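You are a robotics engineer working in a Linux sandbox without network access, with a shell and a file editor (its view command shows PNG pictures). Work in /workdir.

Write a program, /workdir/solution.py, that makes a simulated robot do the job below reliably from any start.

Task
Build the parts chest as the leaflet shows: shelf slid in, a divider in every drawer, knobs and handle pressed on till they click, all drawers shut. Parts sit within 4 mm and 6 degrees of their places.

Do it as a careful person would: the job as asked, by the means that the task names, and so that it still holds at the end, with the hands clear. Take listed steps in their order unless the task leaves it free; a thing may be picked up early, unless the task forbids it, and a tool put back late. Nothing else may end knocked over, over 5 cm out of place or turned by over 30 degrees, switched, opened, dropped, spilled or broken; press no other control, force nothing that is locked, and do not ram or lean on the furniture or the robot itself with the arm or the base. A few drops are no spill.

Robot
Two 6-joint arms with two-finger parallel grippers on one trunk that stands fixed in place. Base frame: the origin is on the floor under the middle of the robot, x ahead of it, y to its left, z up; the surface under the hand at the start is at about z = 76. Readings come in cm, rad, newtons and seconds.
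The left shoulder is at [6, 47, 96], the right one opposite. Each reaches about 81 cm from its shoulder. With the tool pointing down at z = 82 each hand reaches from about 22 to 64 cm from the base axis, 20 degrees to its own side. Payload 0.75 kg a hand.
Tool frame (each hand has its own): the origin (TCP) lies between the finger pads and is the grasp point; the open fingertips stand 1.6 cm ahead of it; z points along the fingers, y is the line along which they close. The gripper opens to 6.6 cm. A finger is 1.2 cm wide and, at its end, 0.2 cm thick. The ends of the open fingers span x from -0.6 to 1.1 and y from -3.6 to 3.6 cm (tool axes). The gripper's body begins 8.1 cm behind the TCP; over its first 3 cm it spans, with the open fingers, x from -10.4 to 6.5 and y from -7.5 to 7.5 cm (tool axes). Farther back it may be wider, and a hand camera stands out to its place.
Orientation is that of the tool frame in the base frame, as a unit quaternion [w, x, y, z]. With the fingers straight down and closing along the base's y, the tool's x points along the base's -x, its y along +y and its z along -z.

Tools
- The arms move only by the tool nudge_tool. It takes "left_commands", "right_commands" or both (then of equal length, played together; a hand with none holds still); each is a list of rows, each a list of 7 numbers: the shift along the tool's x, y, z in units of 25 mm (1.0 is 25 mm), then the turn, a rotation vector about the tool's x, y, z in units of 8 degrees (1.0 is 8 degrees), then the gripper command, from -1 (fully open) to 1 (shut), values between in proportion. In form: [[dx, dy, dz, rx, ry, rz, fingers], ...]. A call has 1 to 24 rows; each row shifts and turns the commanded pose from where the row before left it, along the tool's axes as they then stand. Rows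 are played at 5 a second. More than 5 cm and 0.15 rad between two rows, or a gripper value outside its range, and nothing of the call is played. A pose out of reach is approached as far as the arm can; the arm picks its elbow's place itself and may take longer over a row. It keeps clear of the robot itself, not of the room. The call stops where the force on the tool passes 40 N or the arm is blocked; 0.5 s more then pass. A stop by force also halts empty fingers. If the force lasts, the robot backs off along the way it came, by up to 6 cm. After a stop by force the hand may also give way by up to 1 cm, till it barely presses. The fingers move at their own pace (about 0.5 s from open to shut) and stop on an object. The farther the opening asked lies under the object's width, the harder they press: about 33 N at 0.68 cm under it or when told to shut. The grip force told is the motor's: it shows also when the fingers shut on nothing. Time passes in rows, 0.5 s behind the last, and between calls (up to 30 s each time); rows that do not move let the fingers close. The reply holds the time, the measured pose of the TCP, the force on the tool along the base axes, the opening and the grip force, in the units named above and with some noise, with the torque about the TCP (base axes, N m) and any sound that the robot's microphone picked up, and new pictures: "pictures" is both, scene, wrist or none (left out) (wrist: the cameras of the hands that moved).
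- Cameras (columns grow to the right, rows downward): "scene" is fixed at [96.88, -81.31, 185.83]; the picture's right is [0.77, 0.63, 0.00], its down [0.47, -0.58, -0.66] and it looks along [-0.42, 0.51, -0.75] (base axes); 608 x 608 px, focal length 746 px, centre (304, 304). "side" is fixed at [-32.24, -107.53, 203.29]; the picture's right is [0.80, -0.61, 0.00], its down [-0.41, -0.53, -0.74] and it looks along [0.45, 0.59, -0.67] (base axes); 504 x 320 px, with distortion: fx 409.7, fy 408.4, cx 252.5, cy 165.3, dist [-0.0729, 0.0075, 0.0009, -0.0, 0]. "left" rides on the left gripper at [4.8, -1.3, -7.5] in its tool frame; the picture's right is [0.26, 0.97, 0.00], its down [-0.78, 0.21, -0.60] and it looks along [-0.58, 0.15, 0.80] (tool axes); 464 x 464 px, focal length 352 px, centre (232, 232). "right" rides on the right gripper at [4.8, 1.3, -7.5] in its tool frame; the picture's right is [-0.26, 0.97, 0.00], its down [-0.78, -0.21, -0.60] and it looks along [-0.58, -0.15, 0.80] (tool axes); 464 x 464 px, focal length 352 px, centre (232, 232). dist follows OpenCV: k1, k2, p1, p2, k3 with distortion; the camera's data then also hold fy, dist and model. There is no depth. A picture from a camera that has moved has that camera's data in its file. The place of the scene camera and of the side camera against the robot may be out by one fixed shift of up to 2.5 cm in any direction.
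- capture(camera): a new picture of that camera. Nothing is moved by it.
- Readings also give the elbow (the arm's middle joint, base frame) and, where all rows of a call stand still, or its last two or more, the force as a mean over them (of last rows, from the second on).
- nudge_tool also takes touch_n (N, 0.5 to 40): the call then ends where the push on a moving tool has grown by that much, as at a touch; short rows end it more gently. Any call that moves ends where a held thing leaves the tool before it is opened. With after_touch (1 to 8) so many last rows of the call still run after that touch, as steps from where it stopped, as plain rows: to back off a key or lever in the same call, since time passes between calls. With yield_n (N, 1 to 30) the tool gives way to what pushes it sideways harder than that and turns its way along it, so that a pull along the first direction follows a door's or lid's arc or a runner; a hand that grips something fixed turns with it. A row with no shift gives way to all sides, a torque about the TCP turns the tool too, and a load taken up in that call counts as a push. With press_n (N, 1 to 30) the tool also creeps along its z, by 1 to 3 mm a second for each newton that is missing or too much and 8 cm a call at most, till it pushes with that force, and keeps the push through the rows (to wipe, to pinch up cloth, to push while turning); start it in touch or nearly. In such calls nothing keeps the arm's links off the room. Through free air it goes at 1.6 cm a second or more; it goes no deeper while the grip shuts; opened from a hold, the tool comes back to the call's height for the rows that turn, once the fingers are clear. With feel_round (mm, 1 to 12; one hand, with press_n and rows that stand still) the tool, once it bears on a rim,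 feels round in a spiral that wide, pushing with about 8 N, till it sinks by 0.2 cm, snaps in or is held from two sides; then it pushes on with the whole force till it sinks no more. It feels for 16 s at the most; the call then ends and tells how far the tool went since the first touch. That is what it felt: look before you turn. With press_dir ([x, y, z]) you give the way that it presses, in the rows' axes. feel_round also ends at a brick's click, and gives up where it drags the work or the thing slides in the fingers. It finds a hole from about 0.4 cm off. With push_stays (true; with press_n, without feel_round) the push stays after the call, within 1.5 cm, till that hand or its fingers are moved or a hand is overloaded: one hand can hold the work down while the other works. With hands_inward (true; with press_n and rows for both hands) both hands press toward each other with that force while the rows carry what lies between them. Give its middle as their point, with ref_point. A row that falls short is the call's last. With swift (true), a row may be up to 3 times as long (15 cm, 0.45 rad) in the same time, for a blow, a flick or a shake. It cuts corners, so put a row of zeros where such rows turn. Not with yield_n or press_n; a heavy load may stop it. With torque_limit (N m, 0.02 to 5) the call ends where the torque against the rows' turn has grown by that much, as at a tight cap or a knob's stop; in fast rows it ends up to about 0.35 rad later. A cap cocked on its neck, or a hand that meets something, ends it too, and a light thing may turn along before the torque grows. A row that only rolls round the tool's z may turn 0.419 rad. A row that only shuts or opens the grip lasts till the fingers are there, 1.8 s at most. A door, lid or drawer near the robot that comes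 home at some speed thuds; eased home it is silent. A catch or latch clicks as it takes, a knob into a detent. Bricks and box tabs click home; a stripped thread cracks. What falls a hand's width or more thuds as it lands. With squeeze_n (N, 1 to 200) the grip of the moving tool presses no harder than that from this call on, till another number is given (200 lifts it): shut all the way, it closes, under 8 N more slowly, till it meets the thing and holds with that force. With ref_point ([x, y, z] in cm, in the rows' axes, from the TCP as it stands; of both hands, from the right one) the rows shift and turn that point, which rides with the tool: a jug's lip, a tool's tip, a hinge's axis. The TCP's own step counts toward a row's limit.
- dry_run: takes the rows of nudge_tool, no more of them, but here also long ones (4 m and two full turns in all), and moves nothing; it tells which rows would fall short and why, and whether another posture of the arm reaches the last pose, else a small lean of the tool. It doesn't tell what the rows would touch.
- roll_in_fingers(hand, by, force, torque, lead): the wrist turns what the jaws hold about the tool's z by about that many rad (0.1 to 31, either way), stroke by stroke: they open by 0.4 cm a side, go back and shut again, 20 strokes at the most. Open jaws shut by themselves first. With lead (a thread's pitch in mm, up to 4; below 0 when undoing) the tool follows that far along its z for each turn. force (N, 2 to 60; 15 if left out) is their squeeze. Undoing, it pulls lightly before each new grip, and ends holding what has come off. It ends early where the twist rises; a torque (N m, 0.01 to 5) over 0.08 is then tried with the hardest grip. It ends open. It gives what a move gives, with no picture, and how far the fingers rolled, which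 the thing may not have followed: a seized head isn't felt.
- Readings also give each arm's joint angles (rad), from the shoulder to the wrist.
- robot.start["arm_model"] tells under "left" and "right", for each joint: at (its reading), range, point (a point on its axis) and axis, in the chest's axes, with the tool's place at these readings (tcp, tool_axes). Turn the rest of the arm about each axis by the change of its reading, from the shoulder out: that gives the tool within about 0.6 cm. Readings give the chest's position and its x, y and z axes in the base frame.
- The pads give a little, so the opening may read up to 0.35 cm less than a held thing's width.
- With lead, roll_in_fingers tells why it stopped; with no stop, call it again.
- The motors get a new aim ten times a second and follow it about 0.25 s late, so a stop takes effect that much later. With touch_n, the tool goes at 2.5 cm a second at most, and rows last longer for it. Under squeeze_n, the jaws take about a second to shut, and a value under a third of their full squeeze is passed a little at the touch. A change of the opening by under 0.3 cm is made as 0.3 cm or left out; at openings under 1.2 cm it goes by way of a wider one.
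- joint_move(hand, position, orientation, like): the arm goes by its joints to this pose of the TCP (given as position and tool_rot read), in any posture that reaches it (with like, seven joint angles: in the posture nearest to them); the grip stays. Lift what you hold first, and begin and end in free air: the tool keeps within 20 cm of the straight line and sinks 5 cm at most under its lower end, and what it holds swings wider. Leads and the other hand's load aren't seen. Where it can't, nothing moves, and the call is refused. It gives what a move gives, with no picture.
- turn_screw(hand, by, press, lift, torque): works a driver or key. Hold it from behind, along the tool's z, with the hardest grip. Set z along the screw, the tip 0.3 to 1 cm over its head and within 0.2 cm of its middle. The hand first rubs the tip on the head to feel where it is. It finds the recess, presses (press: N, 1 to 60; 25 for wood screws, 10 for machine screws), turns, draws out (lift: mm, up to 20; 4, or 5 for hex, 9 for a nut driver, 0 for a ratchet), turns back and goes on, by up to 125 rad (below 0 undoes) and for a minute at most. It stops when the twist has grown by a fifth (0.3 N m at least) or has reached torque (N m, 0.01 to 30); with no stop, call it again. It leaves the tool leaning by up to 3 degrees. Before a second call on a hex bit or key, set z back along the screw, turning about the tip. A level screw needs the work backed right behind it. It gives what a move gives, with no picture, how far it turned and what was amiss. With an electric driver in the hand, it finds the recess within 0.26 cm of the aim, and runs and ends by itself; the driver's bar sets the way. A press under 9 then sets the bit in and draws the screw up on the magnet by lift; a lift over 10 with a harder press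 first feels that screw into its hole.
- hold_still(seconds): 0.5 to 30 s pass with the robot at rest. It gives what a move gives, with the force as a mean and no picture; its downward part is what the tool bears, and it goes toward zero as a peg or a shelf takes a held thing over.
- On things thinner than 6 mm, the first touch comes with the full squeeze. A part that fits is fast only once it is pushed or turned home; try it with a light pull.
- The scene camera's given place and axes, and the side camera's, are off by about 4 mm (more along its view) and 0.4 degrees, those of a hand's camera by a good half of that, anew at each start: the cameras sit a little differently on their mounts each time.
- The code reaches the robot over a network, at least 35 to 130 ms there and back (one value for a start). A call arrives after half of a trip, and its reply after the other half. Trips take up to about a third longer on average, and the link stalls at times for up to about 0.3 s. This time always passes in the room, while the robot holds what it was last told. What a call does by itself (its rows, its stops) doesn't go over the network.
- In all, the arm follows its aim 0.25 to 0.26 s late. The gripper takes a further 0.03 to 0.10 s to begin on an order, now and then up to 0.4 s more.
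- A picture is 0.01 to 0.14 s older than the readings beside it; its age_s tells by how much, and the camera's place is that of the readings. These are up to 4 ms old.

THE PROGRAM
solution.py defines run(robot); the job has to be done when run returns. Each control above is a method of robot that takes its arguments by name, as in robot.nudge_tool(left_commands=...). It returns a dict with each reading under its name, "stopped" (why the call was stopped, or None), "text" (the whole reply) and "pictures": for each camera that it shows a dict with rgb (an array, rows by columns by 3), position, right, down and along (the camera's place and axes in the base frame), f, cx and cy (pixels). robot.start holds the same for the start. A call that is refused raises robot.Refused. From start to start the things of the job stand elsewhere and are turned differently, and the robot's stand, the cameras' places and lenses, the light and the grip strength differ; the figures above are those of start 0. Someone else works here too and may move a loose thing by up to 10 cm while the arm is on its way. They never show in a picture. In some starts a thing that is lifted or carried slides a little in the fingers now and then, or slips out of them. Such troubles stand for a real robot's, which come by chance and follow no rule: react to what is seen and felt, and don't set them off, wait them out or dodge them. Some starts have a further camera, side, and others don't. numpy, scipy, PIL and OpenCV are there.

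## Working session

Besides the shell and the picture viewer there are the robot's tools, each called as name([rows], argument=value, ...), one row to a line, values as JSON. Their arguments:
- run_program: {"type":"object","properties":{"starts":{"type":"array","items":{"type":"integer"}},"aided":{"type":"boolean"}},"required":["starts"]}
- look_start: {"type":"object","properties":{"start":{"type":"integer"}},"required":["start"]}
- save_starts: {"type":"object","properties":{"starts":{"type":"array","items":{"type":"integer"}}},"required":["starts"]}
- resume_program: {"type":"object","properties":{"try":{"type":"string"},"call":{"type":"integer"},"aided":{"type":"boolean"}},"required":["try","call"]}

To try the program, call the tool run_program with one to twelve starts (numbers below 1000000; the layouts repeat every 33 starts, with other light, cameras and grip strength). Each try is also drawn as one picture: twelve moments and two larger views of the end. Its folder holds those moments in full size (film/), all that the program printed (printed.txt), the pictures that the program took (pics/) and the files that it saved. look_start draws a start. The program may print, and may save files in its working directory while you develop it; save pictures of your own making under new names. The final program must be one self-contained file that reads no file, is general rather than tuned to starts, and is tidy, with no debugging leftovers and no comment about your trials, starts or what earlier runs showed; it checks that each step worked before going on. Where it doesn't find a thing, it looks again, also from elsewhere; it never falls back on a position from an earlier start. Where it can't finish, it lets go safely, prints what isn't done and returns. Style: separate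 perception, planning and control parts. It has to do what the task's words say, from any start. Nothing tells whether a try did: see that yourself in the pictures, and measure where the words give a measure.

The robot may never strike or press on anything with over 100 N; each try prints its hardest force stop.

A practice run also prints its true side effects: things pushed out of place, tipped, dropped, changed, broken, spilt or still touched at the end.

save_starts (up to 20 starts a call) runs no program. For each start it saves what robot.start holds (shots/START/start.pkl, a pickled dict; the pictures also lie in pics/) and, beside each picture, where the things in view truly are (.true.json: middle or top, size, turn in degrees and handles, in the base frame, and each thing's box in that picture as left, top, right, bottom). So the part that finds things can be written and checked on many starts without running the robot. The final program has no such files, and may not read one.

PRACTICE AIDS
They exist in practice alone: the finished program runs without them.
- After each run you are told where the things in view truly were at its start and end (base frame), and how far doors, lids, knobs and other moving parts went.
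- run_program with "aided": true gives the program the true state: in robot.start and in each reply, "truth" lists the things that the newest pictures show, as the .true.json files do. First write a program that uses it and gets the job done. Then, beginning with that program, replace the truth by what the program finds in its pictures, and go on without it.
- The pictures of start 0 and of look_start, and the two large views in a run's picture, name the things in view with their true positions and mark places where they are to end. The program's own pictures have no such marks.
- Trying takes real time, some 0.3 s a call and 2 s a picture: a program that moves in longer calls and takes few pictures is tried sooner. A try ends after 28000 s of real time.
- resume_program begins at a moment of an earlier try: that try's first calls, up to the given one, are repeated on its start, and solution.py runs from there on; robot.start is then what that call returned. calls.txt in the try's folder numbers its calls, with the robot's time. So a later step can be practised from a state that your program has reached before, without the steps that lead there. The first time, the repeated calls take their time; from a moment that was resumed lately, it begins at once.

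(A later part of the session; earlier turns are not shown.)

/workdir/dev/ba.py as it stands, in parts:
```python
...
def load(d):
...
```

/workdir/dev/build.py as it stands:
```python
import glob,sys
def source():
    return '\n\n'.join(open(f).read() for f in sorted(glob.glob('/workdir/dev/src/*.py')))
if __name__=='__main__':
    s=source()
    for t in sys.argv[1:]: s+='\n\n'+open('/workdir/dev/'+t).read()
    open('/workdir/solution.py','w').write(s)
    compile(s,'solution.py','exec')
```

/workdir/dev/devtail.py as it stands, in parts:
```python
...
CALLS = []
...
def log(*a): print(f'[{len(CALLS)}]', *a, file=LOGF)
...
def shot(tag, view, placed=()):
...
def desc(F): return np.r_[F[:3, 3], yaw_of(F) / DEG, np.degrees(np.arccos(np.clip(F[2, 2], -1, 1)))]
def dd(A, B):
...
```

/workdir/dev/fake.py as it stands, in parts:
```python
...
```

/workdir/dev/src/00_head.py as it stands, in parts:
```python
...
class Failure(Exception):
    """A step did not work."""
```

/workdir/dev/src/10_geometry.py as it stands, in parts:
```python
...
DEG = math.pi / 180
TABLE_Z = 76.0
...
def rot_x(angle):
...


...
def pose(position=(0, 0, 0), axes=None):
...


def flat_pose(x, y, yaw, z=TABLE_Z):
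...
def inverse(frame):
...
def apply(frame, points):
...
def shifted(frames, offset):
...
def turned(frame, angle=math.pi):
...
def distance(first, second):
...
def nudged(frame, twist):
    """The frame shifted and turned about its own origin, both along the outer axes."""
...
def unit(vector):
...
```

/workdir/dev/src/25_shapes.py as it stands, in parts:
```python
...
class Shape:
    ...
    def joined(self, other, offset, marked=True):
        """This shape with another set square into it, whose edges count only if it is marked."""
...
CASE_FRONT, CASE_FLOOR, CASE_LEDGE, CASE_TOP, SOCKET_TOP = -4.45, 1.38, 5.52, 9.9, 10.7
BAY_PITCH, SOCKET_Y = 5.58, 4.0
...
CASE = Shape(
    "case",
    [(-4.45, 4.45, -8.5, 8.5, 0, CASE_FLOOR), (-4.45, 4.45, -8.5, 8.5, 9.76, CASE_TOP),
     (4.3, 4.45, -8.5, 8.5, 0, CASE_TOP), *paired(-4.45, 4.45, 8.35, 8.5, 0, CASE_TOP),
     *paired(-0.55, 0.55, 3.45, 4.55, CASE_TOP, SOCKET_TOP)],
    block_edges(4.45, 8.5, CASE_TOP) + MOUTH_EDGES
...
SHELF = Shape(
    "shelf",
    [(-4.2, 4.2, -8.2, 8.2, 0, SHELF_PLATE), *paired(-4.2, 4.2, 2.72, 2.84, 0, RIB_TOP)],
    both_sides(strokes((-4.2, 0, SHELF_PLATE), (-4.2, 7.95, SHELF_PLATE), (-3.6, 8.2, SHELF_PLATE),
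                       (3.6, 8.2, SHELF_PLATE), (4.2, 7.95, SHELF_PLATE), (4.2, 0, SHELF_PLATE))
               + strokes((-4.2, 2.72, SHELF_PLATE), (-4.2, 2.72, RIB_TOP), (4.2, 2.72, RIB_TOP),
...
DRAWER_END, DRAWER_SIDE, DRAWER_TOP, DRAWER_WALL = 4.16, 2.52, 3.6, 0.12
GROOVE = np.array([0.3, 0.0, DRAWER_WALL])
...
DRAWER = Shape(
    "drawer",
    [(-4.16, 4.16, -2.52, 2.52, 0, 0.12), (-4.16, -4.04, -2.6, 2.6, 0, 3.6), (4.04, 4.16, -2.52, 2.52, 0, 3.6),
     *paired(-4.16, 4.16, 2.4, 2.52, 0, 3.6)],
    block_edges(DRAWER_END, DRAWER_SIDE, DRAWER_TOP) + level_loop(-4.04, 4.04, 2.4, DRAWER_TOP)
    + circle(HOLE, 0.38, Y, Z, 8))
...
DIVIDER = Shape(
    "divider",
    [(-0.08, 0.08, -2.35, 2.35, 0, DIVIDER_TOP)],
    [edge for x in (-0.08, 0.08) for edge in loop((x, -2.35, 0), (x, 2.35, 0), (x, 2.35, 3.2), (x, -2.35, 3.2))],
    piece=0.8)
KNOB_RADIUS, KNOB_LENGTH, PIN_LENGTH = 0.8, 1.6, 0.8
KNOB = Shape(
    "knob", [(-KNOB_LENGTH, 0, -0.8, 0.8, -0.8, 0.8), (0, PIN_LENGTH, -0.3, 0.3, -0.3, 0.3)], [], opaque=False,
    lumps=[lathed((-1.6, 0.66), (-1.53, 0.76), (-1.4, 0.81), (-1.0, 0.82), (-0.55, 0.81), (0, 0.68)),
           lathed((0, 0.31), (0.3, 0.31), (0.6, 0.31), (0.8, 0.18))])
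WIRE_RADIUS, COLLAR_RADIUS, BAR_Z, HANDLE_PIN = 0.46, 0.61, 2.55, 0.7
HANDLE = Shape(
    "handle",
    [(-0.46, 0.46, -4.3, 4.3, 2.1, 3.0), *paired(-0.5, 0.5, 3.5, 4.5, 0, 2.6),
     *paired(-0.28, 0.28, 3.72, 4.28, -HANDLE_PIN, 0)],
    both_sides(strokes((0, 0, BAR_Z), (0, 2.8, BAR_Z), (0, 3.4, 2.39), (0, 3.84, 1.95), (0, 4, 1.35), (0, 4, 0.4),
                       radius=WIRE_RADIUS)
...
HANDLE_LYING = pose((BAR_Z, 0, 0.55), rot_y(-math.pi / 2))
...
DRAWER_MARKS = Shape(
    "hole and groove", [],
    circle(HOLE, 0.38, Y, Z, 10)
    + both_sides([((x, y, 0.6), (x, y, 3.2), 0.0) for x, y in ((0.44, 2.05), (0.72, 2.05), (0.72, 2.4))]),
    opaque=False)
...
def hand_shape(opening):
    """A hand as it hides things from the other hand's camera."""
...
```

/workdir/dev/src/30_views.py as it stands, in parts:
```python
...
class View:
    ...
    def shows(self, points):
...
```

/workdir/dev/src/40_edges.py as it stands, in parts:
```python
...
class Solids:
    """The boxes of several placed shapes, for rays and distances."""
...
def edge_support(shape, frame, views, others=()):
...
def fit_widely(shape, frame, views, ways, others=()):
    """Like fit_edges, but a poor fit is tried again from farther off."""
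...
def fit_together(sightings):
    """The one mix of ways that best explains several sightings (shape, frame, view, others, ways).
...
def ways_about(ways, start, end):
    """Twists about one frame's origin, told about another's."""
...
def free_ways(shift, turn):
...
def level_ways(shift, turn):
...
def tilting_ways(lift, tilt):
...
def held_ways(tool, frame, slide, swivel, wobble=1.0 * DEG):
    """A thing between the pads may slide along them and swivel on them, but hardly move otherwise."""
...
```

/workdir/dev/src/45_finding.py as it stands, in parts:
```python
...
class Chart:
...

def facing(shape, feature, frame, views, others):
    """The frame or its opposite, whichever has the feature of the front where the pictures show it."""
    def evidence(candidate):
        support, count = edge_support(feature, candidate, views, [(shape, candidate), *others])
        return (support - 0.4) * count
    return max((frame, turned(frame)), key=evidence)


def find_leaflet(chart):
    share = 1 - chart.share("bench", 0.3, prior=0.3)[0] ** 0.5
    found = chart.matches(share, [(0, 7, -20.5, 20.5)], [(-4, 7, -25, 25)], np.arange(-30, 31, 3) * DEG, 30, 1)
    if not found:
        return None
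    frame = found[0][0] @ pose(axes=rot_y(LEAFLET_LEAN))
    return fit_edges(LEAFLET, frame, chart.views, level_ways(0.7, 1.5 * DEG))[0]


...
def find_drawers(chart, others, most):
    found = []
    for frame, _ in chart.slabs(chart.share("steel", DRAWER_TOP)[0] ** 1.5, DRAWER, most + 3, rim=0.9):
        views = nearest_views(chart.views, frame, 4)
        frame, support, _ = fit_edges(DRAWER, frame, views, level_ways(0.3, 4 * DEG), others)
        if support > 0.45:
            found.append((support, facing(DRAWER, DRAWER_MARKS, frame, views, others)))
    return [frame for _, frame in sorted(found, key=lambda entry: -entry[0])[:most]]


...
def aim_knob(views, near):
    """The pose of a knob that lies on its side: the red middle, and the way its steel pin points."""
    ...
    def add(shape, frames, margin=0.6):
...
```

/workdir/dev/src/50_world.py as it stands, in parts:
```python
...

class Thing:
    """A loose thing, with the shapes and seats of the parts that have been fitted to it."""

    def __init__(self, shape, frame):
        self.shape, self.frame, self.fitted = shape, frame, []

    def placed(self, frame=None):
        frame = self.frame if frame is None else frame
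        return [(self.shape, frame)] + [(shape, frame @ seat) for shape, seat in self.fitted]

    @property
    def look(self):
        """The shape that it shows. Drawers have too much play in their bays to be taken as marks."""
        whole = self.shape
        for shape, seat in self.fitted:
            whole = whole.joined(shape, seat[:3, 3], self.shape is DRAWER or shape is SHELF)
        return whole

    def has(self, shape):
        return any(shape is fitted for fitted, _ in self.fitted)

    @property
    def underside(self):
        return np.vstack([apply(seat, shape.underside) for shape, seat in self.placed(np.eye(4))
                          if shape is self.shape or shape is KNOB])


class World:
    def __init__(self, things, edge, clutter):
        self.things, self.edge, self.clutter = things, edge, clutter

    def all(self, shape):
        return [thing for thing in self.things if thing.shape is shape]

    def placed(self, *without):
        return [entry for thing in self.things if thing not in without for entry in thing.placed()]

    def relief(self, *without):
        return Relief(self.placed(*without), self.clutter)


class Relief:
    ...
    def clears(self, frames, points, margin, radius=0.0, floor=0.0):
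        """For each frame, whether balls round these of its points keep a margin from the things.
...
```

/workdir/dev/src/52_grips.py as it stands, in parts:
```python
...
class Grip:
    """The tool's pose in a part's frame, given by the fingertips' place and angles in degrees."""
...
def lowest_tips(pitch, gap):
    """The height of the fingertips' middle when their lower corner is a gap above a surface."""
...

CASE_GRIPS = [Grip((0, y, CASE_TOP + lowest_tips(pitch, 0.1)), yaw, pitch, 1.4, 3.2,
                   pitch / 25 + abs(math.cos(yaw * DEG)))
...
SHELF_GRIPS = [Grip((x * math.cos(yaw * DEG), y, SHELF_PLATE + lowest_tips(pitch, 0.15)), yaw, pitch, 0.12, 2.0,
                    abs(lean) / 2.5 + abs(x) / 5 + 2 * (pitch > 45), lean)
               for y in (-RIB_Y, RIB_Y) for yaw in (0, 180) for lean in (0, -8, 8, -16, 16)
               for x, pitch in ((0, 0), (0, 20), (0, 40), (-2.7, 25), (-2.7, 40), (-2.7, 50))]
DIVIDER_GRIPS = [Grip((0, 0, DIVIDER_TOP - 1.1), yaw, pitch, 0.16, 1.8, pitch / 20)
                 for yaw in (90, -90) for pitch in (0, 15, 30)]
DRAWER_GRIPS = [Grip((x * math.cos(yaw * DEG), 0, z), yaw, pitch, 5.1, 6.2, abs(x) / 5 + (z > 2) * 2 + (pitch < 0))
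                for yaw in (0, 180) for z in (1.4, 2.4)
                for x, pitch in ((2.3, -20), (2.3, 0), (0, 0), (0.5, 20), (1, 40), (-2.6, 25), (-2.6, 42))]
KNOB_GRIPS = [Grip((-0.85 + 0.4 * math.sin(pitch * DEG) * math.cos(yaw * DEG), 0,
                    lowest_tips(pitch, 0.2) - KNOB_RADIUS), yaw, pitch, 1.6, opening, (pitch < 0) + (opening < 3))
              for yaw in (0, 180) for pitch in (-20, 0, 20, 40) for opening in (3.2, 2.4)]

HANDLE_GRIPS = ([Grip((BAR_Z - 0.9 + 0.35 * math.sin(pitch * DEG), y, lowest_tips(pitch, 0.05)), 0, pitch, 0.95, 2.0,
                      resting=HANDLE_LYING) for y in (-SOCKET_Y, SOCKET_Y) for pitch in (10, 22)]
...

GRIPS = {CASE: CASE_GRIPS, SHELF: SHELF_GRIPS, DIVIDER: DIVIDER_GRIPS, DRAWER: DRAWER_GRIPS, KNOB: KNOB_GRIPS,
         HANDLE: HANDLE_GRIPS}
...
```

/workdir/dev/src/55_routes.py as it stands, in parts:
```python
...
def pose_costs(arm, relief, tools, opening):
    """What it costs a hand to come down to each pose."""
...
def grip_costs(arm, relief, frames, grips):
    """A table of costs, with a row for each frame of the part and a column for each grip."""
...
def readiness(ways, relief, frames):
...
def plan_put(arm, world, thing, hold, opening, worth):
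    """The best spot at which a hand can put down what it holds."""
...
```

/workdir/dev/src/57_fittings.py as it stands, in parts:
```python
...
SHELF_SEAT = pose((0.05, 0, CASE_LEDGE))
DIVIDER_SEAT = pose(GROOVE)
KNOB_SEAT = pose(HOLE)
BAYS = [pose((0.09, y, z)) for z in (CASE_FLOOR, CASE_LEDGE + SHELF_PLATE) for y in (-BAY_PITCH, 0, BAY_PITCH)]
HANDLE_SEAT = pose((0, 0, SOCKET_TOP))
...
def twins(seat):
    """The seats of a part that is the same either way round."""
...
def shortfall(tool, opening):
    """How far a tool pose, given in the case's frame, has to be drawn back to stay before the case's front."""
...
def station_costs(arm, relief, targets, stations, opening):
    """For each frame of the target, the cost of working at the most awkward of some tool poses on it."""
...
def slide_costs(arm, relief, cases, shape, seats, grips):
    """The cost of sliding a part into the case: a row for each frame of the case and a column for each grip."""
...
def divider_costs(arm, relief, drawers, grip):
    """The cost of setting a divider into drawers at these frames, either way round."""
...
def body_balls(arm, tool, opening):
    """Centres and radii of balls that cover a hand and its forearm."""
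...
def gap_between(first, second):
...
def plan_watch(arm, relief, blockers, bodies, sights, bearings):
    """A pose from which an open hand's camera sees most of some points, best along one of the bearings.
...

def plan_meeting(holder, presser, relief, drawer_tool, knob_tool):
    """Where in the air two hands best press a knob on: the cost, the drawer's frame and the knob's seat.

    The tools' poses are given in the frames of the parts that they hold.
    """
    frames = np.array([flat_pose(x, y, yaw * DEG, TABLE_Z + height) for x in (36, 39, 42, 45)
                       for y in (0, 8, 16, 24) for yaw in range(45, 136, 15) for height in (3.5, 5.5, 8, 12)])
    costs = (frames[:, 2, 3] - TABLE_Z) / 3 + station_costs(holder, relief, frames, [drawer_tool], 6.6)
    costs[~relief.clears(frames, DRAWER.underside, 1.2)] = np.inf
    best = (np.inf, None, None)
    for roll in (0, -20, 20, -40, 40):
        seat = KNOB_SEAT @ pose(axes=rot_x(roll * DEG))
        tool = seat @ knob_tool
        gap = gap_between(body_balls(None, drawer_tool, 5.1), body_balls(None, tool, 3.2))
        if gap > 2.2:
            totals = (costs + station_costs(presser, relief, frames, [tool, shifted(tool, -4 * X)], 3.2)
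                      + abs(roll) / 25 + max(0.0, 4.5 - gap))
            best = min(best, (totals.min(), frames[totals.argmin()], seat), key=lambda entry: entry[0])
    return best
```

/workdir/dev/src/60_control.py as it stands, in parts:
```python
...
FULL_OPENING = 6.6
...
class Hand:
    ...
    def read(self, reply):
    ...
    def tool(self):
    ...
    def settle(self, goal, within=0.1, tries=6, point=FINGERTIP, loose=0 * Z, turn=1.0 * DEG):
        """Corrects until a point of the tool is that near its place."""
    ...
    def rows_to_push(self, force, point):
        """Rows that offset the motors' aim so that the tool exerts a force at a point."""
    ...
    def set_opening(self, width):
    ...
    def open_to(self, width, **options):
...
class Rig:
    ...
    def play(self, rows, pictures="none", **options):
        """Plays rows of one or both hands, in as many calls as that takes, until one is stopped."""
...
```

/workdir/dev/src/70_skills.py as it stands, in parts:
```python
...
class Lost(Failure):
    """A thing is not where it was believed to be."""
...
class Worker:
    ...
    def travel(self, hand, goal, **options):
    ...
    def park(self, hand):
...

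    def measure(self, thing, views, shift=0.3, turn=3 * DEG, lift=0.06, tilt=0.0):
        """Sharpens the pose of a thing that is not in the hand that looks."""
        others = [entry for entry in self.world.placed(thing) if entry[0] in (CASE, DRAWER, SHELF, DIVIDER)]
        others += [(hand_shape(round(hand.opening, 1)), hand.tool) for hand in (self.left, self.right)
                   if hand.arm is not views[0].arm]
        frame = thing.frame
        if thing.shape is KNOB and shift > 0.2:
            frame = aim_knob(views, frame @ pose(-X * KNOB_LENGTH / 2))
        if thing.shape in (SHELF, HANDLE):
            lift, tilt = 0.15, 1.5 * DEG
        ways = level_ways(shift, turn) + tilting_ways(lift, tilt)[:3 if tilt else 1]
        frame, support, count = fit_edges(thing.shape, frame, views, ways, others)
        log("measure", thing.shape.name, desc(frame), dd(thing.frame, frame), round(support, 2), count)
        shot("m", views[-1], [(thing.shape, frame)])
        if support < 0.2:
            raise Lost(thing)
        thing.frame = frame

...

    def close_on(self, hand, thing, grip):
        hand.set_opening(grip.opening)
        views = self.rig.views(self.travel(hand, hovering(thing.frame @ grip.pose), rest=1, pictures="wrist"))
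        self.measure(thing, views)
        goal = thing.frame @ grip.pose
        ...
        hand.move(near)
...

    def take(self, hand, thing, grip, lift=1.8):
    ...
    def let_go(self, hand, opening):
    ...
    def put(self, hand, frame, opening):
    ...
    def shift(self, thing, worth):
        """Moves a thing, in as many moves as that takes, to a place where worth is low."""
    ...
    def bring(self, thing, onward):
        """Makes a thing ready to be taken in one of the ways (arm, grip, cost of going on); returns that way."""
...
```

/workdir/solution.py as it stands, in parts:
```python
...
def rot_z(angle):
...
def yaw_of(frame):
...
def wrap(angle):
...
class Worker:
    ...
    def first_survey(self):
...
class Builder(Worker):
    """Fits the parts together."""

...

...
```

```bash
cd /workdir/dev; python3 - <<'E'
p='src/50_world.py'; s=open(p).read()
a=s.index('class Thing:'); b=s.index('class World:')
s=s[:a]+'''class Thing:
    """A loose thing or a part of one. The frames of its fitted parts are told in its own."""

    def __init__(self, shape, frame):
        self.shape, self.frame, self.fitted = shape, frame, []
        self.seat, self.home = None, False

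    def placed(self, frame=None):
        frame = self.frame if frame is None else frame
        return [(self.shape, frame)] + [entry for part in self.fitted for entry in part.placed(frame @ part.frame)]

    @property
    def look(self):
        """The shape that it shows. Drawers have too much play in their bays to serve as marks of the case."""
        whole = self.shape
        for part in self.fitted:
            whole = whole.joined(part.look, part.frame[:3, 3], part.home and part.shape not in (DRAWER, HANDLE))
        return whole

    def parts(self, shape):
        return [part for part in self.fitted if part.shape is shape]

    @property
    def underside(self):
        return np.vstack([apply(seat, shape.underside) for shape, seat in self.placed(np.eye(4))
                          if shape is self.shape or shape is KNOB])


'''+s[b:]
s=s.replace('''    def relief(self, *without):''','''    def fit(self, part, target, seat, short=0 * Z):
        self.things.remove(part)
        part.seat, part.frame, part.home = seat, shifted(seat, short), not np.any(short)
        target.fitted.append(part)

    def relief(self, *without):''')
open(p,'w').write(s)

p='src/57_fittings.py'; s=open(p).read()
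s=s.replace("BAYS = [pose((0.09, y, z))","BAYS = [pose((0.1, y, z))")
a=s.index('def plan_meeting')
s=s[:a]+'''def meeting_rolls(drawer_tool, knob_tool):
    """The rolls of the knob at which the two hands pass each other, with a cost for each.

    The tools' poses are given in the frames of the parts that they hold.
    """
    holder = body_balls(None, drawer_tool, 5.1)
    gaps = {roll: gap_between(holder, body_balls(None, KNOB_SEAT @ pose(axes=rot_x(roll * DEG)) @ knob_tool, 3.2))
            for roll in (-60, -45, -30, 30, 45, 60)}
    return [(roll, abs(roll) / 25 + max(0.0, 4.0 - gap)) for roll, gap in gaps.items() if gap > 2.0]


def plan_meeting(holder, presser, relief, drawer_tool, knob_tool):
    """Where in the air two hands best press a knob on: the cost, the drawer's frame and the knob's seat."""
    level = np.array([flat_pose(x, y, yaw * DEG, TABLE_Z + height) for x in (38, 41, 44, 47)
                      for y in (0, 8, 16) for yaw in range(60, 121, 15) for height in (4.5, 6.5, 9, 13)])
    best = (np.inf, None, None)
    for (roll, cost), share in itertools.product(meeting_rolls(drawer_tool, knob_tool), (0, 0.5)):
        frames = level @ pose(axes=rot_x(-share * roll * DEG))
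        seat = KNOB_SEAT @ pose(axes=rot_x(roll * DEG))
        totals = (cost + share + (frames[:, 2, 3] - TABLE_Z) / 3
                  + station_costs(holder, relief, frames, [drawer_tool, shifted(drawer_tool, -3 * X)], 6.6)
                  + station_costs(presser, relief, frames, [shifted(seat @ knob_tool, X * x) for x in (-4, 3)], 3.2))
        totals[~relief.clears(frames, DRAWER.underside, 1.2, floor=1.2)] = np.inf
        best = min(best, (totals.min(), frames[totals.argmin()], seat), key=lambda entry: entry[0])
    return best
'''
open(p,'w').write(s)

p='src/52_grips.py'; s=open(p).read()
a=s.index('HANDLE_GRIPS = '); b=s.index('GRIPS = {CASE')
s=s[:a]+'''LEG_GRIPS = [Grip((BAR_Z - 0.95 + 0.35 * math.sin(pitch * DEG), y, lowest_tips(pitch, 0.05)), yaw,
                  pitch * math.cos(yaw * DEG), 0.95, 2.0, (25 - pitch) / 10, resting=HANDLE_LYING)
             for y in (-SOCKET_Y, SOCKET_Y) for yaw in (0, 180) for pitch in (15, 25)]
HANDLE_GRIPS = LEG_GRIPS + [Grip((0, y, lowest_tips(pitch, 0.05)), yaw, pitch, 0.93, 2.4, abs(y) / 2,
                                 resting=HANDLE_LYING) for y in (-1.8, 0, 1.8) for yaw in (-90, 90) for pitch in (0, 20)]
BAR_GRIPS = [Grip((0, 0, BAR_Z - 0.9), yaw, pitch, 0.93, 2.6, abs(pitch) / 20)
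             for yaw in (-90, 90) for pitch in (-15, 0, 15, 30)]

'''+s[b:]
s=s.replace("for yaw in (0, 180) for pitch in (-20, 0, 20, 40) for opening","for yaw in (0, 180) for pitch in (-20, 0, 22, 40) for opening")
s=s.replace("CASE_TOP + lowest_tips(pitch, 0.1)","CASE_TOP + lowest_tips(pitch, 0.05)")
open(p,'w').write(s)

p='src/70_skills.py'; s=open(p).read()
a=s.index('    def measure(self'); b=s.index('    def close_on')
s=s[:a]+'''    def blockers(self, view, *without):
        """What may hide things in a picture, but for the fingers of the hand that took it."""
        return ([entry for entry in self.world.placed(*without) if entry[0] in (CASE, DRAWER, SHELF, DIVIDER)]
                + [(hand_shape(round(hand.opening, 1)), hand.tool) for hand in (self.left, self.right)
                   if hand.arm is not view.arm])

    def measure(self, thing, view, shift=0.3, turn=3 * DEG):
        """Sharpens the pose of a thing that is not in a hand."""
        frame = thing.frame
        if thing.shape is KNOB:
            frame = aim_knob([view], frame @ pose(-X * KNOB_LENGTH / 2))
        ways = level_ways(shift, turn) + (tilting_ways(0.15, 1.5 * DEG) if thing.shape in (SHELF, HANDLE)
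                                          else tilting_ways(0.08, 0.2 * DEG))
        frame, support, count = fit_widely(thing.look, frame, [view], ways, self.blockers(view, thing))
        log("measure", thing.shape.name, desc(frame), dd(thing.frame, frame), round(support, 2), count)
        shot("m", view, thing.placed(frame))
        if support < 0.5:
            raise Lost(thing)
        thing.frame = frame

    def measure_hold(self, hand, view=None):
        view, thing = view or hand.look(), hand.held
        frame = view.tool @ hand.hold
        ways = held_ways(view.tool, frame, 0.2, 3 * DEG)
        fitted, support, count = fit_widely(thing.look, frame, [view], ways, self.blockers(view, thing))
        log("hold", thing.shape.name, dd(frame, fitted), round(support, 2), count, hand.opening)
        shot("h", view, thing.placed(fitted))
        hand.hold = inverse(view.tool) @ fitted
        thing.frame = fitted

'''+s[b:]
s=s.replace("self.measure(thing, views)","self.measure(thing, views[0])")
open(p,'w').write(s)

p='src/45_finding.py'; s=open(p).read()
a=s.index('def facing'); b=s.index('def find_leaflet')
s=s[:a]+'''def facing_evidence(shape, marks, frame, views, others):
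    """By how many pieces of edge the pictures bear out the marks of the front better than at the other end."""
    def evidence(candidate):
        support, count = edge_support(marks, candidate, views, [(shape, candidate), *others])
        return (support - 0.4) * count
    return evidence(frame) - evidence(turned(frame))


def facing(shape, marks, frame, views, others, bias=0.0):
    """The frame or its opposite, as the pictures show; bias counts for the one whose front is toward the robot."""
    evidence = facing_evidence(shape, marks, frame, views, others) + bias * frame[0, 0]
    return frame if evidence > 0 else turned(frame)


'''+s[b:]
s=s.replace("facing(DRAWER, DRAWER_MARKS, frame, views, others)","facing(DRAWER, DRAWER_MARKS, frame, views, others, 6.0)")
open(p,'w').write(s)
E
cat > src/75_docking.py <<'E'
# ---------------------------------------------------------------------------
# Control: bringing a held part into its seat by sight
# ---------------------------------------------------------------------------


class Docking:
    """Steers the part in a hand to its seat on a target that stands on the bench or is in the other hand.

    way is the direction in which it goes in, and lead its foremost point. The two arms' ideas of
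    the room differ a little: anchor is the target's frame as the part's own hand sees it.
    """

    def __init__(self, worker, hand, target, seat, way, lead):
        self.worker, self.hand, self.part, self.target = worker, hand, hand.held, target
        self.seat, self.way, self.lead = seat, way, np.array(lead, float)
        self.anchor, self.doubt = target.frame, 1.0
        self.other = worker.other(hand)
        self.watched = self.other.held is target

    def goal(self, offset):
        """The tool's pose with the part at an offset from its seat."""
        return self.anchor @ shifted(self.seat, offset) @ inverse(self.hand.hold)

    def offset(self):
        """How far the leading point is from its seated place, along the target's axes."""
        self.follow_target()
        here = inverse(self.anchor) @ self.hand.tool @ self.hand.hold
        return apply(here, self.lead) - apply(self.seat, self.lead)

    def follow_target(self):
        if self.other.held is self.target:
            frame = self.other.tool @ self.other.hold
            self.anchor, self.target.frame = frame @ inverse(self.target.frame) @ self.anchor, frame

    def post_watcher(self, offsets, sights, bearings):
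        """Sends the free hand to look at some points of the target, best along one of the bearings."""
        hand, watcher, world = self.hand, self.other, self.worker.world
        tools = [self.goal(offset) for offset in offsets]
        blockers = Solids(world.placed(self.part) + self.part.placed(tools[0] @ hand.hold)
                          + [(hand_shape(round(hand.opening, 1)), tools[0])])
        bodies = [body_balls(hand.arm, tool, hand.opening) for tool in [hand.tool] + tools]
        goal = plan_watch(watcher.arm, world.relief(self.part), blockers, bodies, apply(self.anchor, sights),
                          np.array([self.anchor[:3, :3] @ unit(bearing) for bearing in bearings]))
        log("WATCH", dd(self.anchor, goal @ watcher.arm.mount)[:3])
        watcher.set_opening(FULL_OPENING)
        self.worker.travel(watcher, goal)
        self.watched = True

    def sight(self, spread):
        """Measures the part and the target in the pictures of both hands; returns the pictures."""
        hand, other, part, target = self.hand, self.other, self.part, self.target
        views = self.worker.rig.look(*[hand, other][:1 + self.watched])
        self.follow_target()
        part.frame = hand.tool @ hand.hold
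        slides = held_ways(hand.tool, part.frame, 0.15, 2 * DEG)
        moves = (held_ways(other.tool, target.frame, 0.15, 2 * DEG) if other.held is target
                 else level_ways(spread, 8 * spread * DEG) + tilting_ways(0.06, 0.15 * DEG))
        apart, none = free_ways(0.15 * self.doubt, 0.35 * DEG * self.doubt), np.zeros((6, 6))
        part_ways, target_ways = np.vstack([slides, none, none]), np.vstack([none, moves, none])
        anchor_ways = np.vstack([none, moves, ways_about(apart, part.frame, self.anchor)])
        sightings = []
        for view in views:
            if view.arm is hand.arm:
                pair = [(part.look, part.frame, part_ways), (target.look, self.anchor, anchor_ways)]
            else:
                pair = [(part.look, target.frame @ inverse(self.anchor) @ part.frame,
                         np.vstack([slides, none, -apart])), (target.look, target.frame, target_ways)]
            others = self.worker.blockers(view, part, target)
            sightings += [(shape, frame, view, others + [before[:2]], ways)
                          for (shape, frame, ways), before in zip(pair, pair[::-1])]
        mix, qualities = fit_together(sightings)
        if not any(support > 0.55 and count >= 10 for support, count in qualities[1::2]):
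            raise Lost(target)
        part.frame = nudged(part.frame, mix @ part_ways)
        target.frame, self.anchor = nudged(target.frame, mix @ target_ways), nudged(self.anchor, mix @ anchor_ways)
        if not self.watched:
            target.frame = self.anchor
        hand.hold = inverse(hand.tool) @ part.frame
        if other.held is target:
            other.hold = inverse(other.tool) @ target.frame
        self.doubt = max(0.5, 0.7 * self.doubt)
        report(self, views)
        return views

    def move(self, offset, step=0.8):
        self.follow_target()
        reply = self.hand.move(self.goal(offset), step)
        if reply["stopped"]:
            raise Failure(reply["stopped"])

    def steer(self, offset):
        """Moves the part to an offset from its seat, with its leading point exactly on the line."""
        self.follow_target()
        if distance(self.hand.tool, self.goal(offset)) > 0.5:
            self.move(offset)
        self.hand.settle(self.goal(offset), 0.06, 6, apply(self.hand.hold, self.lead),
                         self.anchor[:3, :3] @ self.way, 0.6 * DEG)
        log("steer", self.offset() - offset)

    def enter(self, mouth, bite, play, rise=0 * Z):
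        """Takes the leading point a bite past the mouth, which lies that far before the seat.

        It has entered when it is seen past the mouth and off the line by less than play.
        """
        for _ in range(5):
            for gap, spread in ((0.8, 0.25), (0.35, 0.1)):
                self.sight(spread)
                self.steer(rise - self.way * (mouth + gap))
            self.move(rise - self.way * (mouth - bite), 0.4)
            self.sight(0.25)
            offset = self.offset() - rise
            depth = offset @ self.way
            log("ENTERED", round(depth + mouth, 2), "of", bite, offset - depth * self.way)
            if depth + mouth > 0.5 * bite and np.linalg.norm(offset - depth * self.way) < play:
                return
            self.move(rise + offset - self.way * (depth + mouth + 1.2))
        raise Failure(f"the {self.part.shape.name} does not go in")

    def push(self, force):
        """Presses the part along its way with about that force, or pulls at it; tells if it clicked."""
        way, point = self.anchor[:3, :3] @ self.way, apply(self.hand.tool @ self.hand.hold, self.lead)
        rows = {self.hand: self.hand.rows_to_push(force * way, point)}
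        if self.other.held is self.target:
            rows[self.other] = self.other.rows_to_push(-force * way, point)
        reply = self.worker.rig.play(rows)
        log("PUSH", force, self.offset(), self.hand.force, self.other.force, extras(reply))
        return "click" in reply["text"]
E
cat > src/80_job.py <<'E'
# ---------------------------------------------------------------------------
# Control: the steps of the leaflet
# ---------------------------------------------------------------------------

STORE_Y = 17.0
PUSHES = {SHELF: Grip((-4.2 - 0.5, 0, -0.4), 0, 36, 0, 0),
          DRAWER: Grip((-DRAWER_END - KNOB_LENGTH - 0.4, 0, 1.5), 0, 36, 0, 0)}


class Builder(Worker):
    """Fits the parts together."""

    @property
    def case(self):
        return self.world.all(CASE)[0]

    def bay_costs(self, relief, frames):
        return 1.5 * np.max([slide_costs(self.left.arm, relief, frames, DRAWER, [bay], DRAWER_GRIPS[5:6])[:, 0]
                             for bay in BAYS[:3:2]], axis=0)

    def shelf_costs(self, relief, frames):
        costs = 1.5 * slide_costs(self.right.arm, relief, frames, SHELF, [SHELF_SEAT], SHELF_GRIPS[3:5]).max(1)
        good = np.flatnonzero(costs < np.inf)
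        costs[good] += np.minimum(self.bay_costs(relief, frames[good]), 4)
        return costs

    def slide_in(self, hand, seat, rise, opening):
        part, case = hand.held, self.case
        docking = Docking(self, hand, case, seat, X, X * part.shape.high[0])
        mouth = seat[0, 3] + part.shape.high[0] - CASE_FRONT
        self.travel(hand, docking.goal(rise * Z - X * (mouth + 1.6)))
        if part.shape is SHELF:
            side = self.other(hand).arm.sign
            sights = [(CASE_FRONT - back, side * 8.2, seat[2, 3] + z) for back in (0.1, 1.5) for z in (0.7, 2, 3.5)]
            docking.post_watcher([-X * mouth, -X * 2], sights, [(1, -0.5 * side, -0.5)])
        docking.enter(mouth, 0.9, 0.5, rise * Z)
        short = shortfall(seat @ inverse(hand.hold), opening)
        docking.move(rise / 2 * Z - X * short)
        docking.move(-X * short)
        docking.sight(0.25)
        offset = docking.offset()
        log("SLID", offset, -short)
        hand.open_to(opening)
        hand.held = hand.hold = None
        self.world.fit(part, case, seat, X * offset[0])
        case.frame = docking.anchor
        hand.move(shifted(hand.tool, case.frame[:3, :3] @ np.array([-4.0, 0, 2.0])))

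    def push_home(self, hand, part):
        case = self.case
        hand.set_opening(0)
        short = part.seat[0, 3] - part.frame[0, 3]
        home = case.frame @ part.seat @ PUSHES[part.shape].pose
        way = case.frame[:3, 0]
        hand.move(shifted(home, -way * (short + 1.2) + Z * 1.0))
        hand.move(shifted(home, -way * (short + 0.6)))
        hand.settle(shifted(home, -way * (short + 0.6)), 0.15, 3)
        for left in (1.0, 0.2, -0.15):
            reply = hand.move(shifted(home, -way * left), 0.5)
            log("push", dd(home, hand.tool), extras(reply))
        hand.move(shifted(home, -way * 3))
        hand.set_opening(FULL_OPENING)
        view = self.rig.views(hand.move(shifted(home, -way * 5 + 3 * Z), rest=2, pictures="wrist"))[0]
        part.frame = part.seat
        self.measure(case, view)
        ways = [np.r_[way * 0.3, 0, 0, 0], np.r_[case.frame[:3, 1] * 0.1, 0, 0, 0], np.r_[Z * 0.03, 0, 0, 0]]
        others = [entry for entry in case.placed() if entry[0] is not KNOB and distance(entry[1], case.frame @ part.seat) > 1]
        frame, support, count = fit_widely(part.look, case.frame @ part.seat, [view], ways, others)
        log("HOME", dd(case.frame @ part.seat, frame), support, count, true_offset(self, part.shape, case, part.seat))
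        shot("home", view, part.placed(frame))
        part.home = True

    def fit_shelf(self):
        shelf, case = self.world.all(SHELF)[0], self.case
        self.shift(case, self.shelf_costs)
        relief = self.world.relief(case, shelf)
        ways = [(arm, grip, cost) for arm in self.arms[1:] for grip, cost in zip(
            SHELF_GRIPS, slide_costs(arm, relief, case.frame[None], SHELF, twins(SHELF_SEAT), SHELF_GRIPS)[0])
            if cost < np.inf]
        hand, grip = self.bring(shelf, ways)
        self.take(hand, shelf, grip)
        if grip.yaw:
            shelf.frame, hand.hold = turned(shelf.frame), turned(hand.hold)
        self.slide_in(hand, SHELF_SEAT, 0.4, grip.opening)
        self.push_home(hand, shelf)

    def fit_divider(self):
        divider = self.world.all(DIVIDER)[0]
        drawers = [drawer for drawer in self.world.all(DRAWER) if not drawer.parts(DIVIDER)]
        drawer = min(drawers, key=lambda thing: self.ease(thing))
        hand = self.right
        at_rack = grip_costs(hand.arm, self.world.relief(divider), divider.frame[None], DIVIDER_GRIPS)[0]
        grips = [(grip, cost) for grip, cost in zip(DIVIDER_GRIPS, at_rack) if cost < np.inf]

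        def costs(relief, frames):
            return np.stack([divider_costs(hand.arm, relief, frames, grip) + cost for grip, cost in grips], 1)

        self.shift(drawer, lambda relief, frames: np.where(frames[:, 1, 3] > -13, costs(relief, frames).min(1), np.inf))
        relief = self.world.relief(drawer, divider)
        grip = grips[int(costs(relief, drawer.frame[None]).argmin())][0]
        turn = np.argmin([pose_costs(hand.arm, relief, (drawer.frame @ seat @ grip.pose)[None], grip.opening)[0]
                          for seat in twins(DIVIDER_SEAT)])
        self.take(hand, divider, grip, 2.0)
        hand.hold = turned(hand.hold, turn * math.pi)
        mouth = DRAWER_TOP - GROOVE[2]
        docking = Docking(self, hand, drawer, DIVIDER_SEAT, -Z, 0 * Z)
        self.travel(hand, docking.goal(Z * (mouth + 1.5)))
        sights = [(GROOVE[0] + x, y, DRAWER_TOP + 0.2) for x in (-0.5, 0.5) for y in (-2.4, 0, 2.4)]
        docking.post_watcher([Z * mouth, 0 * Z], sights, [(1, 0, -0.7), (-1, 0, -0.7)])
        evidence = [facing_evidence(DRAWER, DRAWER_MARKS, docking.anchor if view.arm is hand.arm else drawer.frame, [view],
                                    self.blockers(view, drawer)) for view in docking.sight(0.3)]
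        log("FACING", np.round(evidence, 1))
        if sum(evidence) < 0:
            drawer.frame, docking.anchor, hand.hold = turned(drawer.frame), turned(docking.anchor), turned(hand.hold)
        docking.enter(mouth, 1.3, 0.25)
        docking.move(-Z * 0.05, 0.5)
        docking.sight(0.1)
        log("DOWN", docking.offset())
        self.let_go(hand, grip.opening)
        self.world.fit(divider, drawer, DIVIDER_SEAT)
        view = self.rig.views(hand.open_to(FULL_OPENING, pictures="wrist"))[0]
        self.measure(drawer, view)
        log("DIVIDER", edge_support(DIVIDER, drawer.frame @ DIVIDER_SEAT, [view], [(DRAWER, drawer.frame)]), true_offset(self, DIVIDER, drawer, DIVIDER_SEAT))
        self.shift(drawer, self.stored(self.knob_ways()[0]))

    def ease(self, thing):
        relief = self.world.relief(thing)
        return min(grip_costs(arm, relief, thing.frame[None], GRIPS[thing.shape]).min() for arm in self.arms) + thing.frame[1, 3] / 20

    def stored(self, ways):
        return lambda relief, frames: np.where(frames[:, 1, 3] > STORE_Y, readiness(ways, relief, frames), np.inf)

    def knob_ways(self):
        return ([(self.left.arm, grip, 0.0) for grip in DRAWER_GRIPS if grip.tips[0] > 2 and grip.tips[2] < 2 and grip.pitch in (-20, 42)],
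                [(self.right.arm, grip, (grip.pitch - 22) / 6) for grip in KNOB_GRIPS if grip.yaw == 0 and grip.pitch >= 20])

    def bay_ways(self, bay):
        costs = slide_costs(self.left.arm, self.world.relief(self.case), self.case.frame[None], DRAWER, [bay], DRAWER_GRIPS)[0]
        return [(self.left.arm, grip, cost) for grip, cost in zip(DRAWER_GRIPS, costs) if cost < np.inf]

    def readiest(self, things, ways):
        return min(things, key=lambda thing: (readiness(ways, self.world.relief(thing), thing.frame[None])[0], self.ease(thing)))

    def fit_knob(self):
        drawer_ways, knob_ways = self.knob_ways()
        knob = self.readiest(self.world.all(KNOB), knob_ways)
        drawer = self.readiest([drawer for drawer in self.world.all(DRAWER) if not drawer.parts(KNOB)], drawer_ways)
        holder, drawer_grip = self.bring(drawer, drawer_ways)
        presser, knob_grip = self.bring(knob, knob_ways)
        relief = self.world.relief(drawer, knob)
        cost, frame, seat = plan_meeting(holder.arm, presser.arm, relief, drawer_grip.pose, knob_grip.pose)
        log("MEET", cost, desc(frame), dd(KNOB_SEAT, seat))
        self.take(presser, knob, knob_grip)
        waiting = frame @ seat @ knob_grip.pose
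        self.travel(presser, shifted(waiting, Y * (-18 - waiting[1, 3]) + Z * 2))
        self.take(holder, drawer, drawer_grip)
        self.travel(holder, frame @ inverse(holder.hold))
        self.measure_hold(holder)
        docking = Docking(self, presser, drawer, seat, X, X * PIN_LENGTH)
        self.travel(presser, docking.goal(-X * 4))
        docking.sight(0.25)
        docking.steer(-X * (PIN_LENGTH + 1.5))
        docking.enter(PIN_LENGTH, 0.6, 0.3)
        for force in (5, 10, 15, 20, 26, 32):
            if docking.push(force):
                break
        docking.push(0)
        docking.sight(0.1)
        docking.push(-4)
        docking.push(0)
        presser.open_to(knob_grip.opening)
        presser.held = presser.hold = None
        presser.move(shifted(presser.tool, -drawer.frame[:3, 0] * 5 + Z))
        self.world.fit(knob, drawer, KNOB_SEAT)
        shot("knob", self.rig.views(presser.open_to(FULL_OPENING, pictures="wrist"))[0], drawer.placed())
        self.park(presser)
        ways = [(holder.arm, grip, 0.0) for grip in DRAWER_GRIPS[5:7]]
        spot = plan_put(holder.arm, self.world, drawer, holder.hold, drawer_grip.opening, self.stored(ways))
        self.put(holder, spot, drawer_grip.opening)

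    def fit_drawer(self):
        if not self.case.parts(DRAWER):
            self.shift(self.case, self.bay_costs)
        bay = BAYS[len(self.case.parts(DRAWER))]
        ways = self.bay_ways(bay)
        drawer = self.readiest([d for d in self.world.all(DRAWER) if d.parts(KNOB)], ways)
        hand, grip = self.bring(drawer, ways)
        self.take(hand, drawer, grip)
        self.slide_in(hand, bay, 0.27, grip.opening)
        self.push_home(hand, drawer)

    def fit_handle(self):
        handle, case = self.world.all(HANDLE)[0], self.case
        relief = self.world.relief(handle)

        def costs(arm, grip):
            return [station_costs(arm, relief, case.frame[None], [shifted(seat @ grip.pose, Z * z) for z in (0.3, 3)],
                                  grip.opening)[0] for seat in twins(HANDLE_SEAT)]

        ways = [(arm, grip, min(costs(arm, grip))) for arm in self.arms for grip in LEG_GRIPS]
        log("HANDLE WAYS", [(arm.side[0], grip.yaw, round(grip.pitch), round(cost, 1)) for arm, grip, cost in ways if cost < np.inf])
        hand, grip = self.bring(handle, [way for way in ways if way[2] < np.inf])
        turn = np.argmin(costs(hand.arm, grip))
        self.take(hand, handle, grip, 3.0)
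        hand.hold = turned(hand.hold, turn * math.pi)
        docking = Docking(self, hand, case, HANDLE_SEAT, -Z, -Z * HANDLE_PIN)
        self.travel(hand, docking.goal(Z * 3))
        sights = [(x, y, SOCKET_TOP + 0.4) for x in (-0.6, 0.6) for y in (-SOCKET_Y, SOCKET_Y)]
        docking.post_watcher([Z, 0 * Z], sights, [(0, 1, -0.7), (0, -1, -0.7)])
        docking.sight(0.3)
        docking.enter(HANDLE_PIN, 0.5, 0.3)
        for force in (5, 10, 0):
            docking.push(force)
        docking.sight(0.1)
        hand.open_to(grip.opening)
        hand.held = hand.hold = None
        hand.move(shifted(hand.tool, -4 * hand.tool[:3, 2] + Z))
        handle.frame = case.frame @ HANDLE_SEAT
        hand, grip = self.bring(handle, [(arm, grip, 0.0) for arm in self.arms for grip in BAR_GRIPS])
        self.close_on(hand, handle, grip)
        docking = Docking(self, hand, case, HANDLE_SEAT, -Z, -Z * HANDLE_PIN)
        for force in (5, 10, 15, 20, 26, 32):
            if docking.push(force):
                break
        docking.push(0)
        self.let_go(hand, grip.opening)
        self.world.fit(handle, case, HANDLE_SEAT)
        hand.look()
        log("HANDLE", true_offset(self, HANDLE, case, HANDLE_SEAT))
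E
python3 - <<'E'
import json,glob
T=json.load(open(glob.glob('/workdir/shots/11/pics/*scene.true.json')[0]))['things']
seen=set()
for t in T:
    if t['name'] not in seen: seen.add(t['name']); print({k:v for k,v in t.items() if k!='box'})
E
```

```text
{'name': 'chest case', 'centre': [59.9, -9.0, 81.3], 'size': [17.0, 8.9, 10.7], 'yaw': -87.0, 'tilt': 0, 'foot_top_z': [76.0, 86.7]}
{'name': 'ribbed shelf', 'centre': [66.8, -37.7, 78.3], 'size': [16.4, 8.4, 1.5], 'yaw': -71.0, 'tilt': 0, 'foot_top_z': [77.6, 79.1]}
{'name': 'small steel drawer', 'centre': [47.4, 35.4, 77.8], 'size': [5.2, 3.6, 8.4], 'yaw': -87.0, 'tilt': 90, 'foot_top_z': [76.0, 79.6]}
{'name': 'drawer divider', 'centre': [52.6, -29.1, 78.4], 'size': [0.2, 4.7, 3.2], 'yaw': -87.0, 'tilt': 0, 'foot_top_z': [76.8, 80.0]}
{'name': 'red knob', 'centre': [47.6, -2.7, 76.8], 'size': [1.7, 1.7, 2.4], 'yaw': 94.0, 'tilt': 92, 'foot_top_z': [75.8, 77.9]}
```

```bash
cd /workdir/dev; cat >> devtail.py <<'E'
NAMES = {'case': 'case', 'shelf': 'ribbed shelf', 'drawer': 'steel drawer', 'divider': 'drawer divider', 'knob': 'red knob', 'handle': 'handle'}
def last_truth():
    for n, kw, r in CALLS[::-1]:
        if r.get('truth'): return r['truth']
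    return []
def true_of(shape, frame):
    c = apply(frame, shape.middle); T = last_truth(); T = T['things'] if isinstance(T, dict) else T
    T = [t for t in T if NAMES[shape.name] in t['name'] and 'strip' not in t['name']]
    return min(T, key=lambda t: np.linalg.norm(t['centre'] - c)) if T else None
def true_offset(w, shape, target, seat, frame=None):
    """true centre of the part from its seated centre, in the target's axes"""
    a, b = true_of(shape, target.frame @ seat if frame is None else frame), true_of(target.shape, target.frame)
    if not a or not b: return None
    R = target.frame[:3, :3]
    if R[2, 2] > 0.999:
        yaw = (b['yaw'] + 90) * DEG; yaw += math.pi * (abs(wrap(yaw - yaw_of(target.frame))) > 1.6)
        if abs(wrap(yaw - yaw_of(target.frame))) < 0.1: R = rot_z(yaw)
    return (R.T @ (np.array(a['centre']) - b['centre']) + target.shape.middle - apply(seat, shape.middle)).round(2)
def report(d, views):
    est = apply(inverse(d.anchor) @ d.part.frame, d.part.shape.middle) - apply(d.seat, d.part.shape.middle)
    tr = true_offset(None, d.part.shape, d.target, d.seat, d.part.frame)
    log('SIGHT', d.part.shape.name, 'lead', d.offset(), 'rot', dd(d.anchor @ d.seat, d.part.frame)[3:], 'ERR', None if tr is None else (est - tr).round(2))
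    for v in views:
        own = v.arm is d.hand.arm; T = d.anchor if own else d.target.frame
        shot('o' if own else 'w', v, d.target.placed(T) + d.part.placed(T @ inverse(d.anchor) @ d.part.frame))
def extras(r):
    return [l[:200] for l in r['text'].splitlines() if not l.startswith(('left_', 'right_', 'chest', 'clock', 'stops so', 'left joints', 'right joints', 'truth'))]
E
cat > e8.py <<'E'
def experiment(rig):
    b = Builder(rig); b.first_survey()
    for step in (b.fit_shelf, b.fit_divider, b.fit_knob, b.fit_drawer, b.fit_handle):
        log('=====', step.__name__); step()
E
sed -i 's/TableX//' fake.py; python3 build.py devtail.py e8.py; python3 -c "import ast;ast.parse(open('/workdir/solution.py').read())"; python3 -m pyflakes /workdir/solution.py 2>/dev/null | head
```

```text
(no output)
```

run_program(starts=[11], aided=true)

```text
start 11: the program ran to its end; ended at 160 s after 72 calls; force stops 0; side effects: chest drawer2 on the floor; picture: runs/016_start11/film.png
truly, at the start (base frame, cm): chest case middle [59.9, -9.0, 81.3], turned -87.0 degrees; ribbed shelf middle [66.8, -37.7, 78.3], turned -71.0 degrees; small steel drawer middle [47.4, 35.4, 77.8], turned -87.0 degrees; drawer divider middle [52.6, -29.1, 78.4], turned -87.0 degrees; small steel drawer middle [43.8, 23.4, 77.8], turned -73.0 degrees; drawer divider middle [52.8, -32.3, 78.4], turned -87.0 degrees; small steel drawer middle [45.9, 11.5, 77.8], turned -62.0 degrees; drawer divider middle [53.0, -35.5, 78.4], turned -87.0 degrees; small steel drawer middle [69.3, 30.3, 77.8], turned -118.0 degrees; drawer divider middle [53.2, -38.7, 78.4], turned -87.0 degrees; small steel drawer middle [57.7, 26.5, 77.8], turned -91.0 degrees; drawer divider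 middle [53.3, -41.9, 78.4], turned -87.0 degrees; small steel drawer middle [58.2, 11.9, 77.8], turned -60.0 degrees; drawer divider middle [53.5, -45.1, 78.4], turned -87.0 degrees; red knob middle [47.6, -2.7, 76.8], turned 94.0 degrees; red knob middle [40.9, 3.9, 76.8], turned -134.0 degrees
truly, at the end (base frame, cm): chest case middle [60.1, -9.0, 81.3], turned -86.0 degrees; ribbed shelf middle [60.1, -9.1, 82.2], turned -86.0 degrees; small steel drawer middle [47.4, 35.4, 77.8], turned -87.0 degrees; drawer divider middle [52.6, -29.1, 78.4], turned -87.0 degrees; small steel drawer middle [43.8, 23.5, 77.8], turned -73.0 degrees; drawer divider middle [52.8, -32.3, 78.4], turned -87.0 degrees; small steel drawer middle [24.3, 23.2, 2.9], turned 68.0 degrees; drawer divider middle [53.0, -35.5, 78.4], turned -87.0 degrees; small steel drawer middle [69.3, 30.3, 77.8], turned -118.0 degrees; drawer divider middle [53.2, -38.7, 78.4], turned -87.0 degrees; small steel drawer middle [57.7, 26.5, 77.8], turned -91.0 degrees; drawer divider middle [53.3, -41.9, 78.4], turned -87.0 degrees; small steel drawer middle [58.2, 11.9, 77.8], turned -60.0 degrees; drawer divider middle [53.5, -45.1, 78.4], turned -87.0 degrees; red knob middle [47.6, -2.7, 76.8], turned 94.0 degrees; red knob middle [40.9, 3.9, 76.8], turned -133.0 degrees
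<run_path>.Failure: stopped in row 8 (left hand): the held thing left the tool; the commanded pose is now the measured one
```

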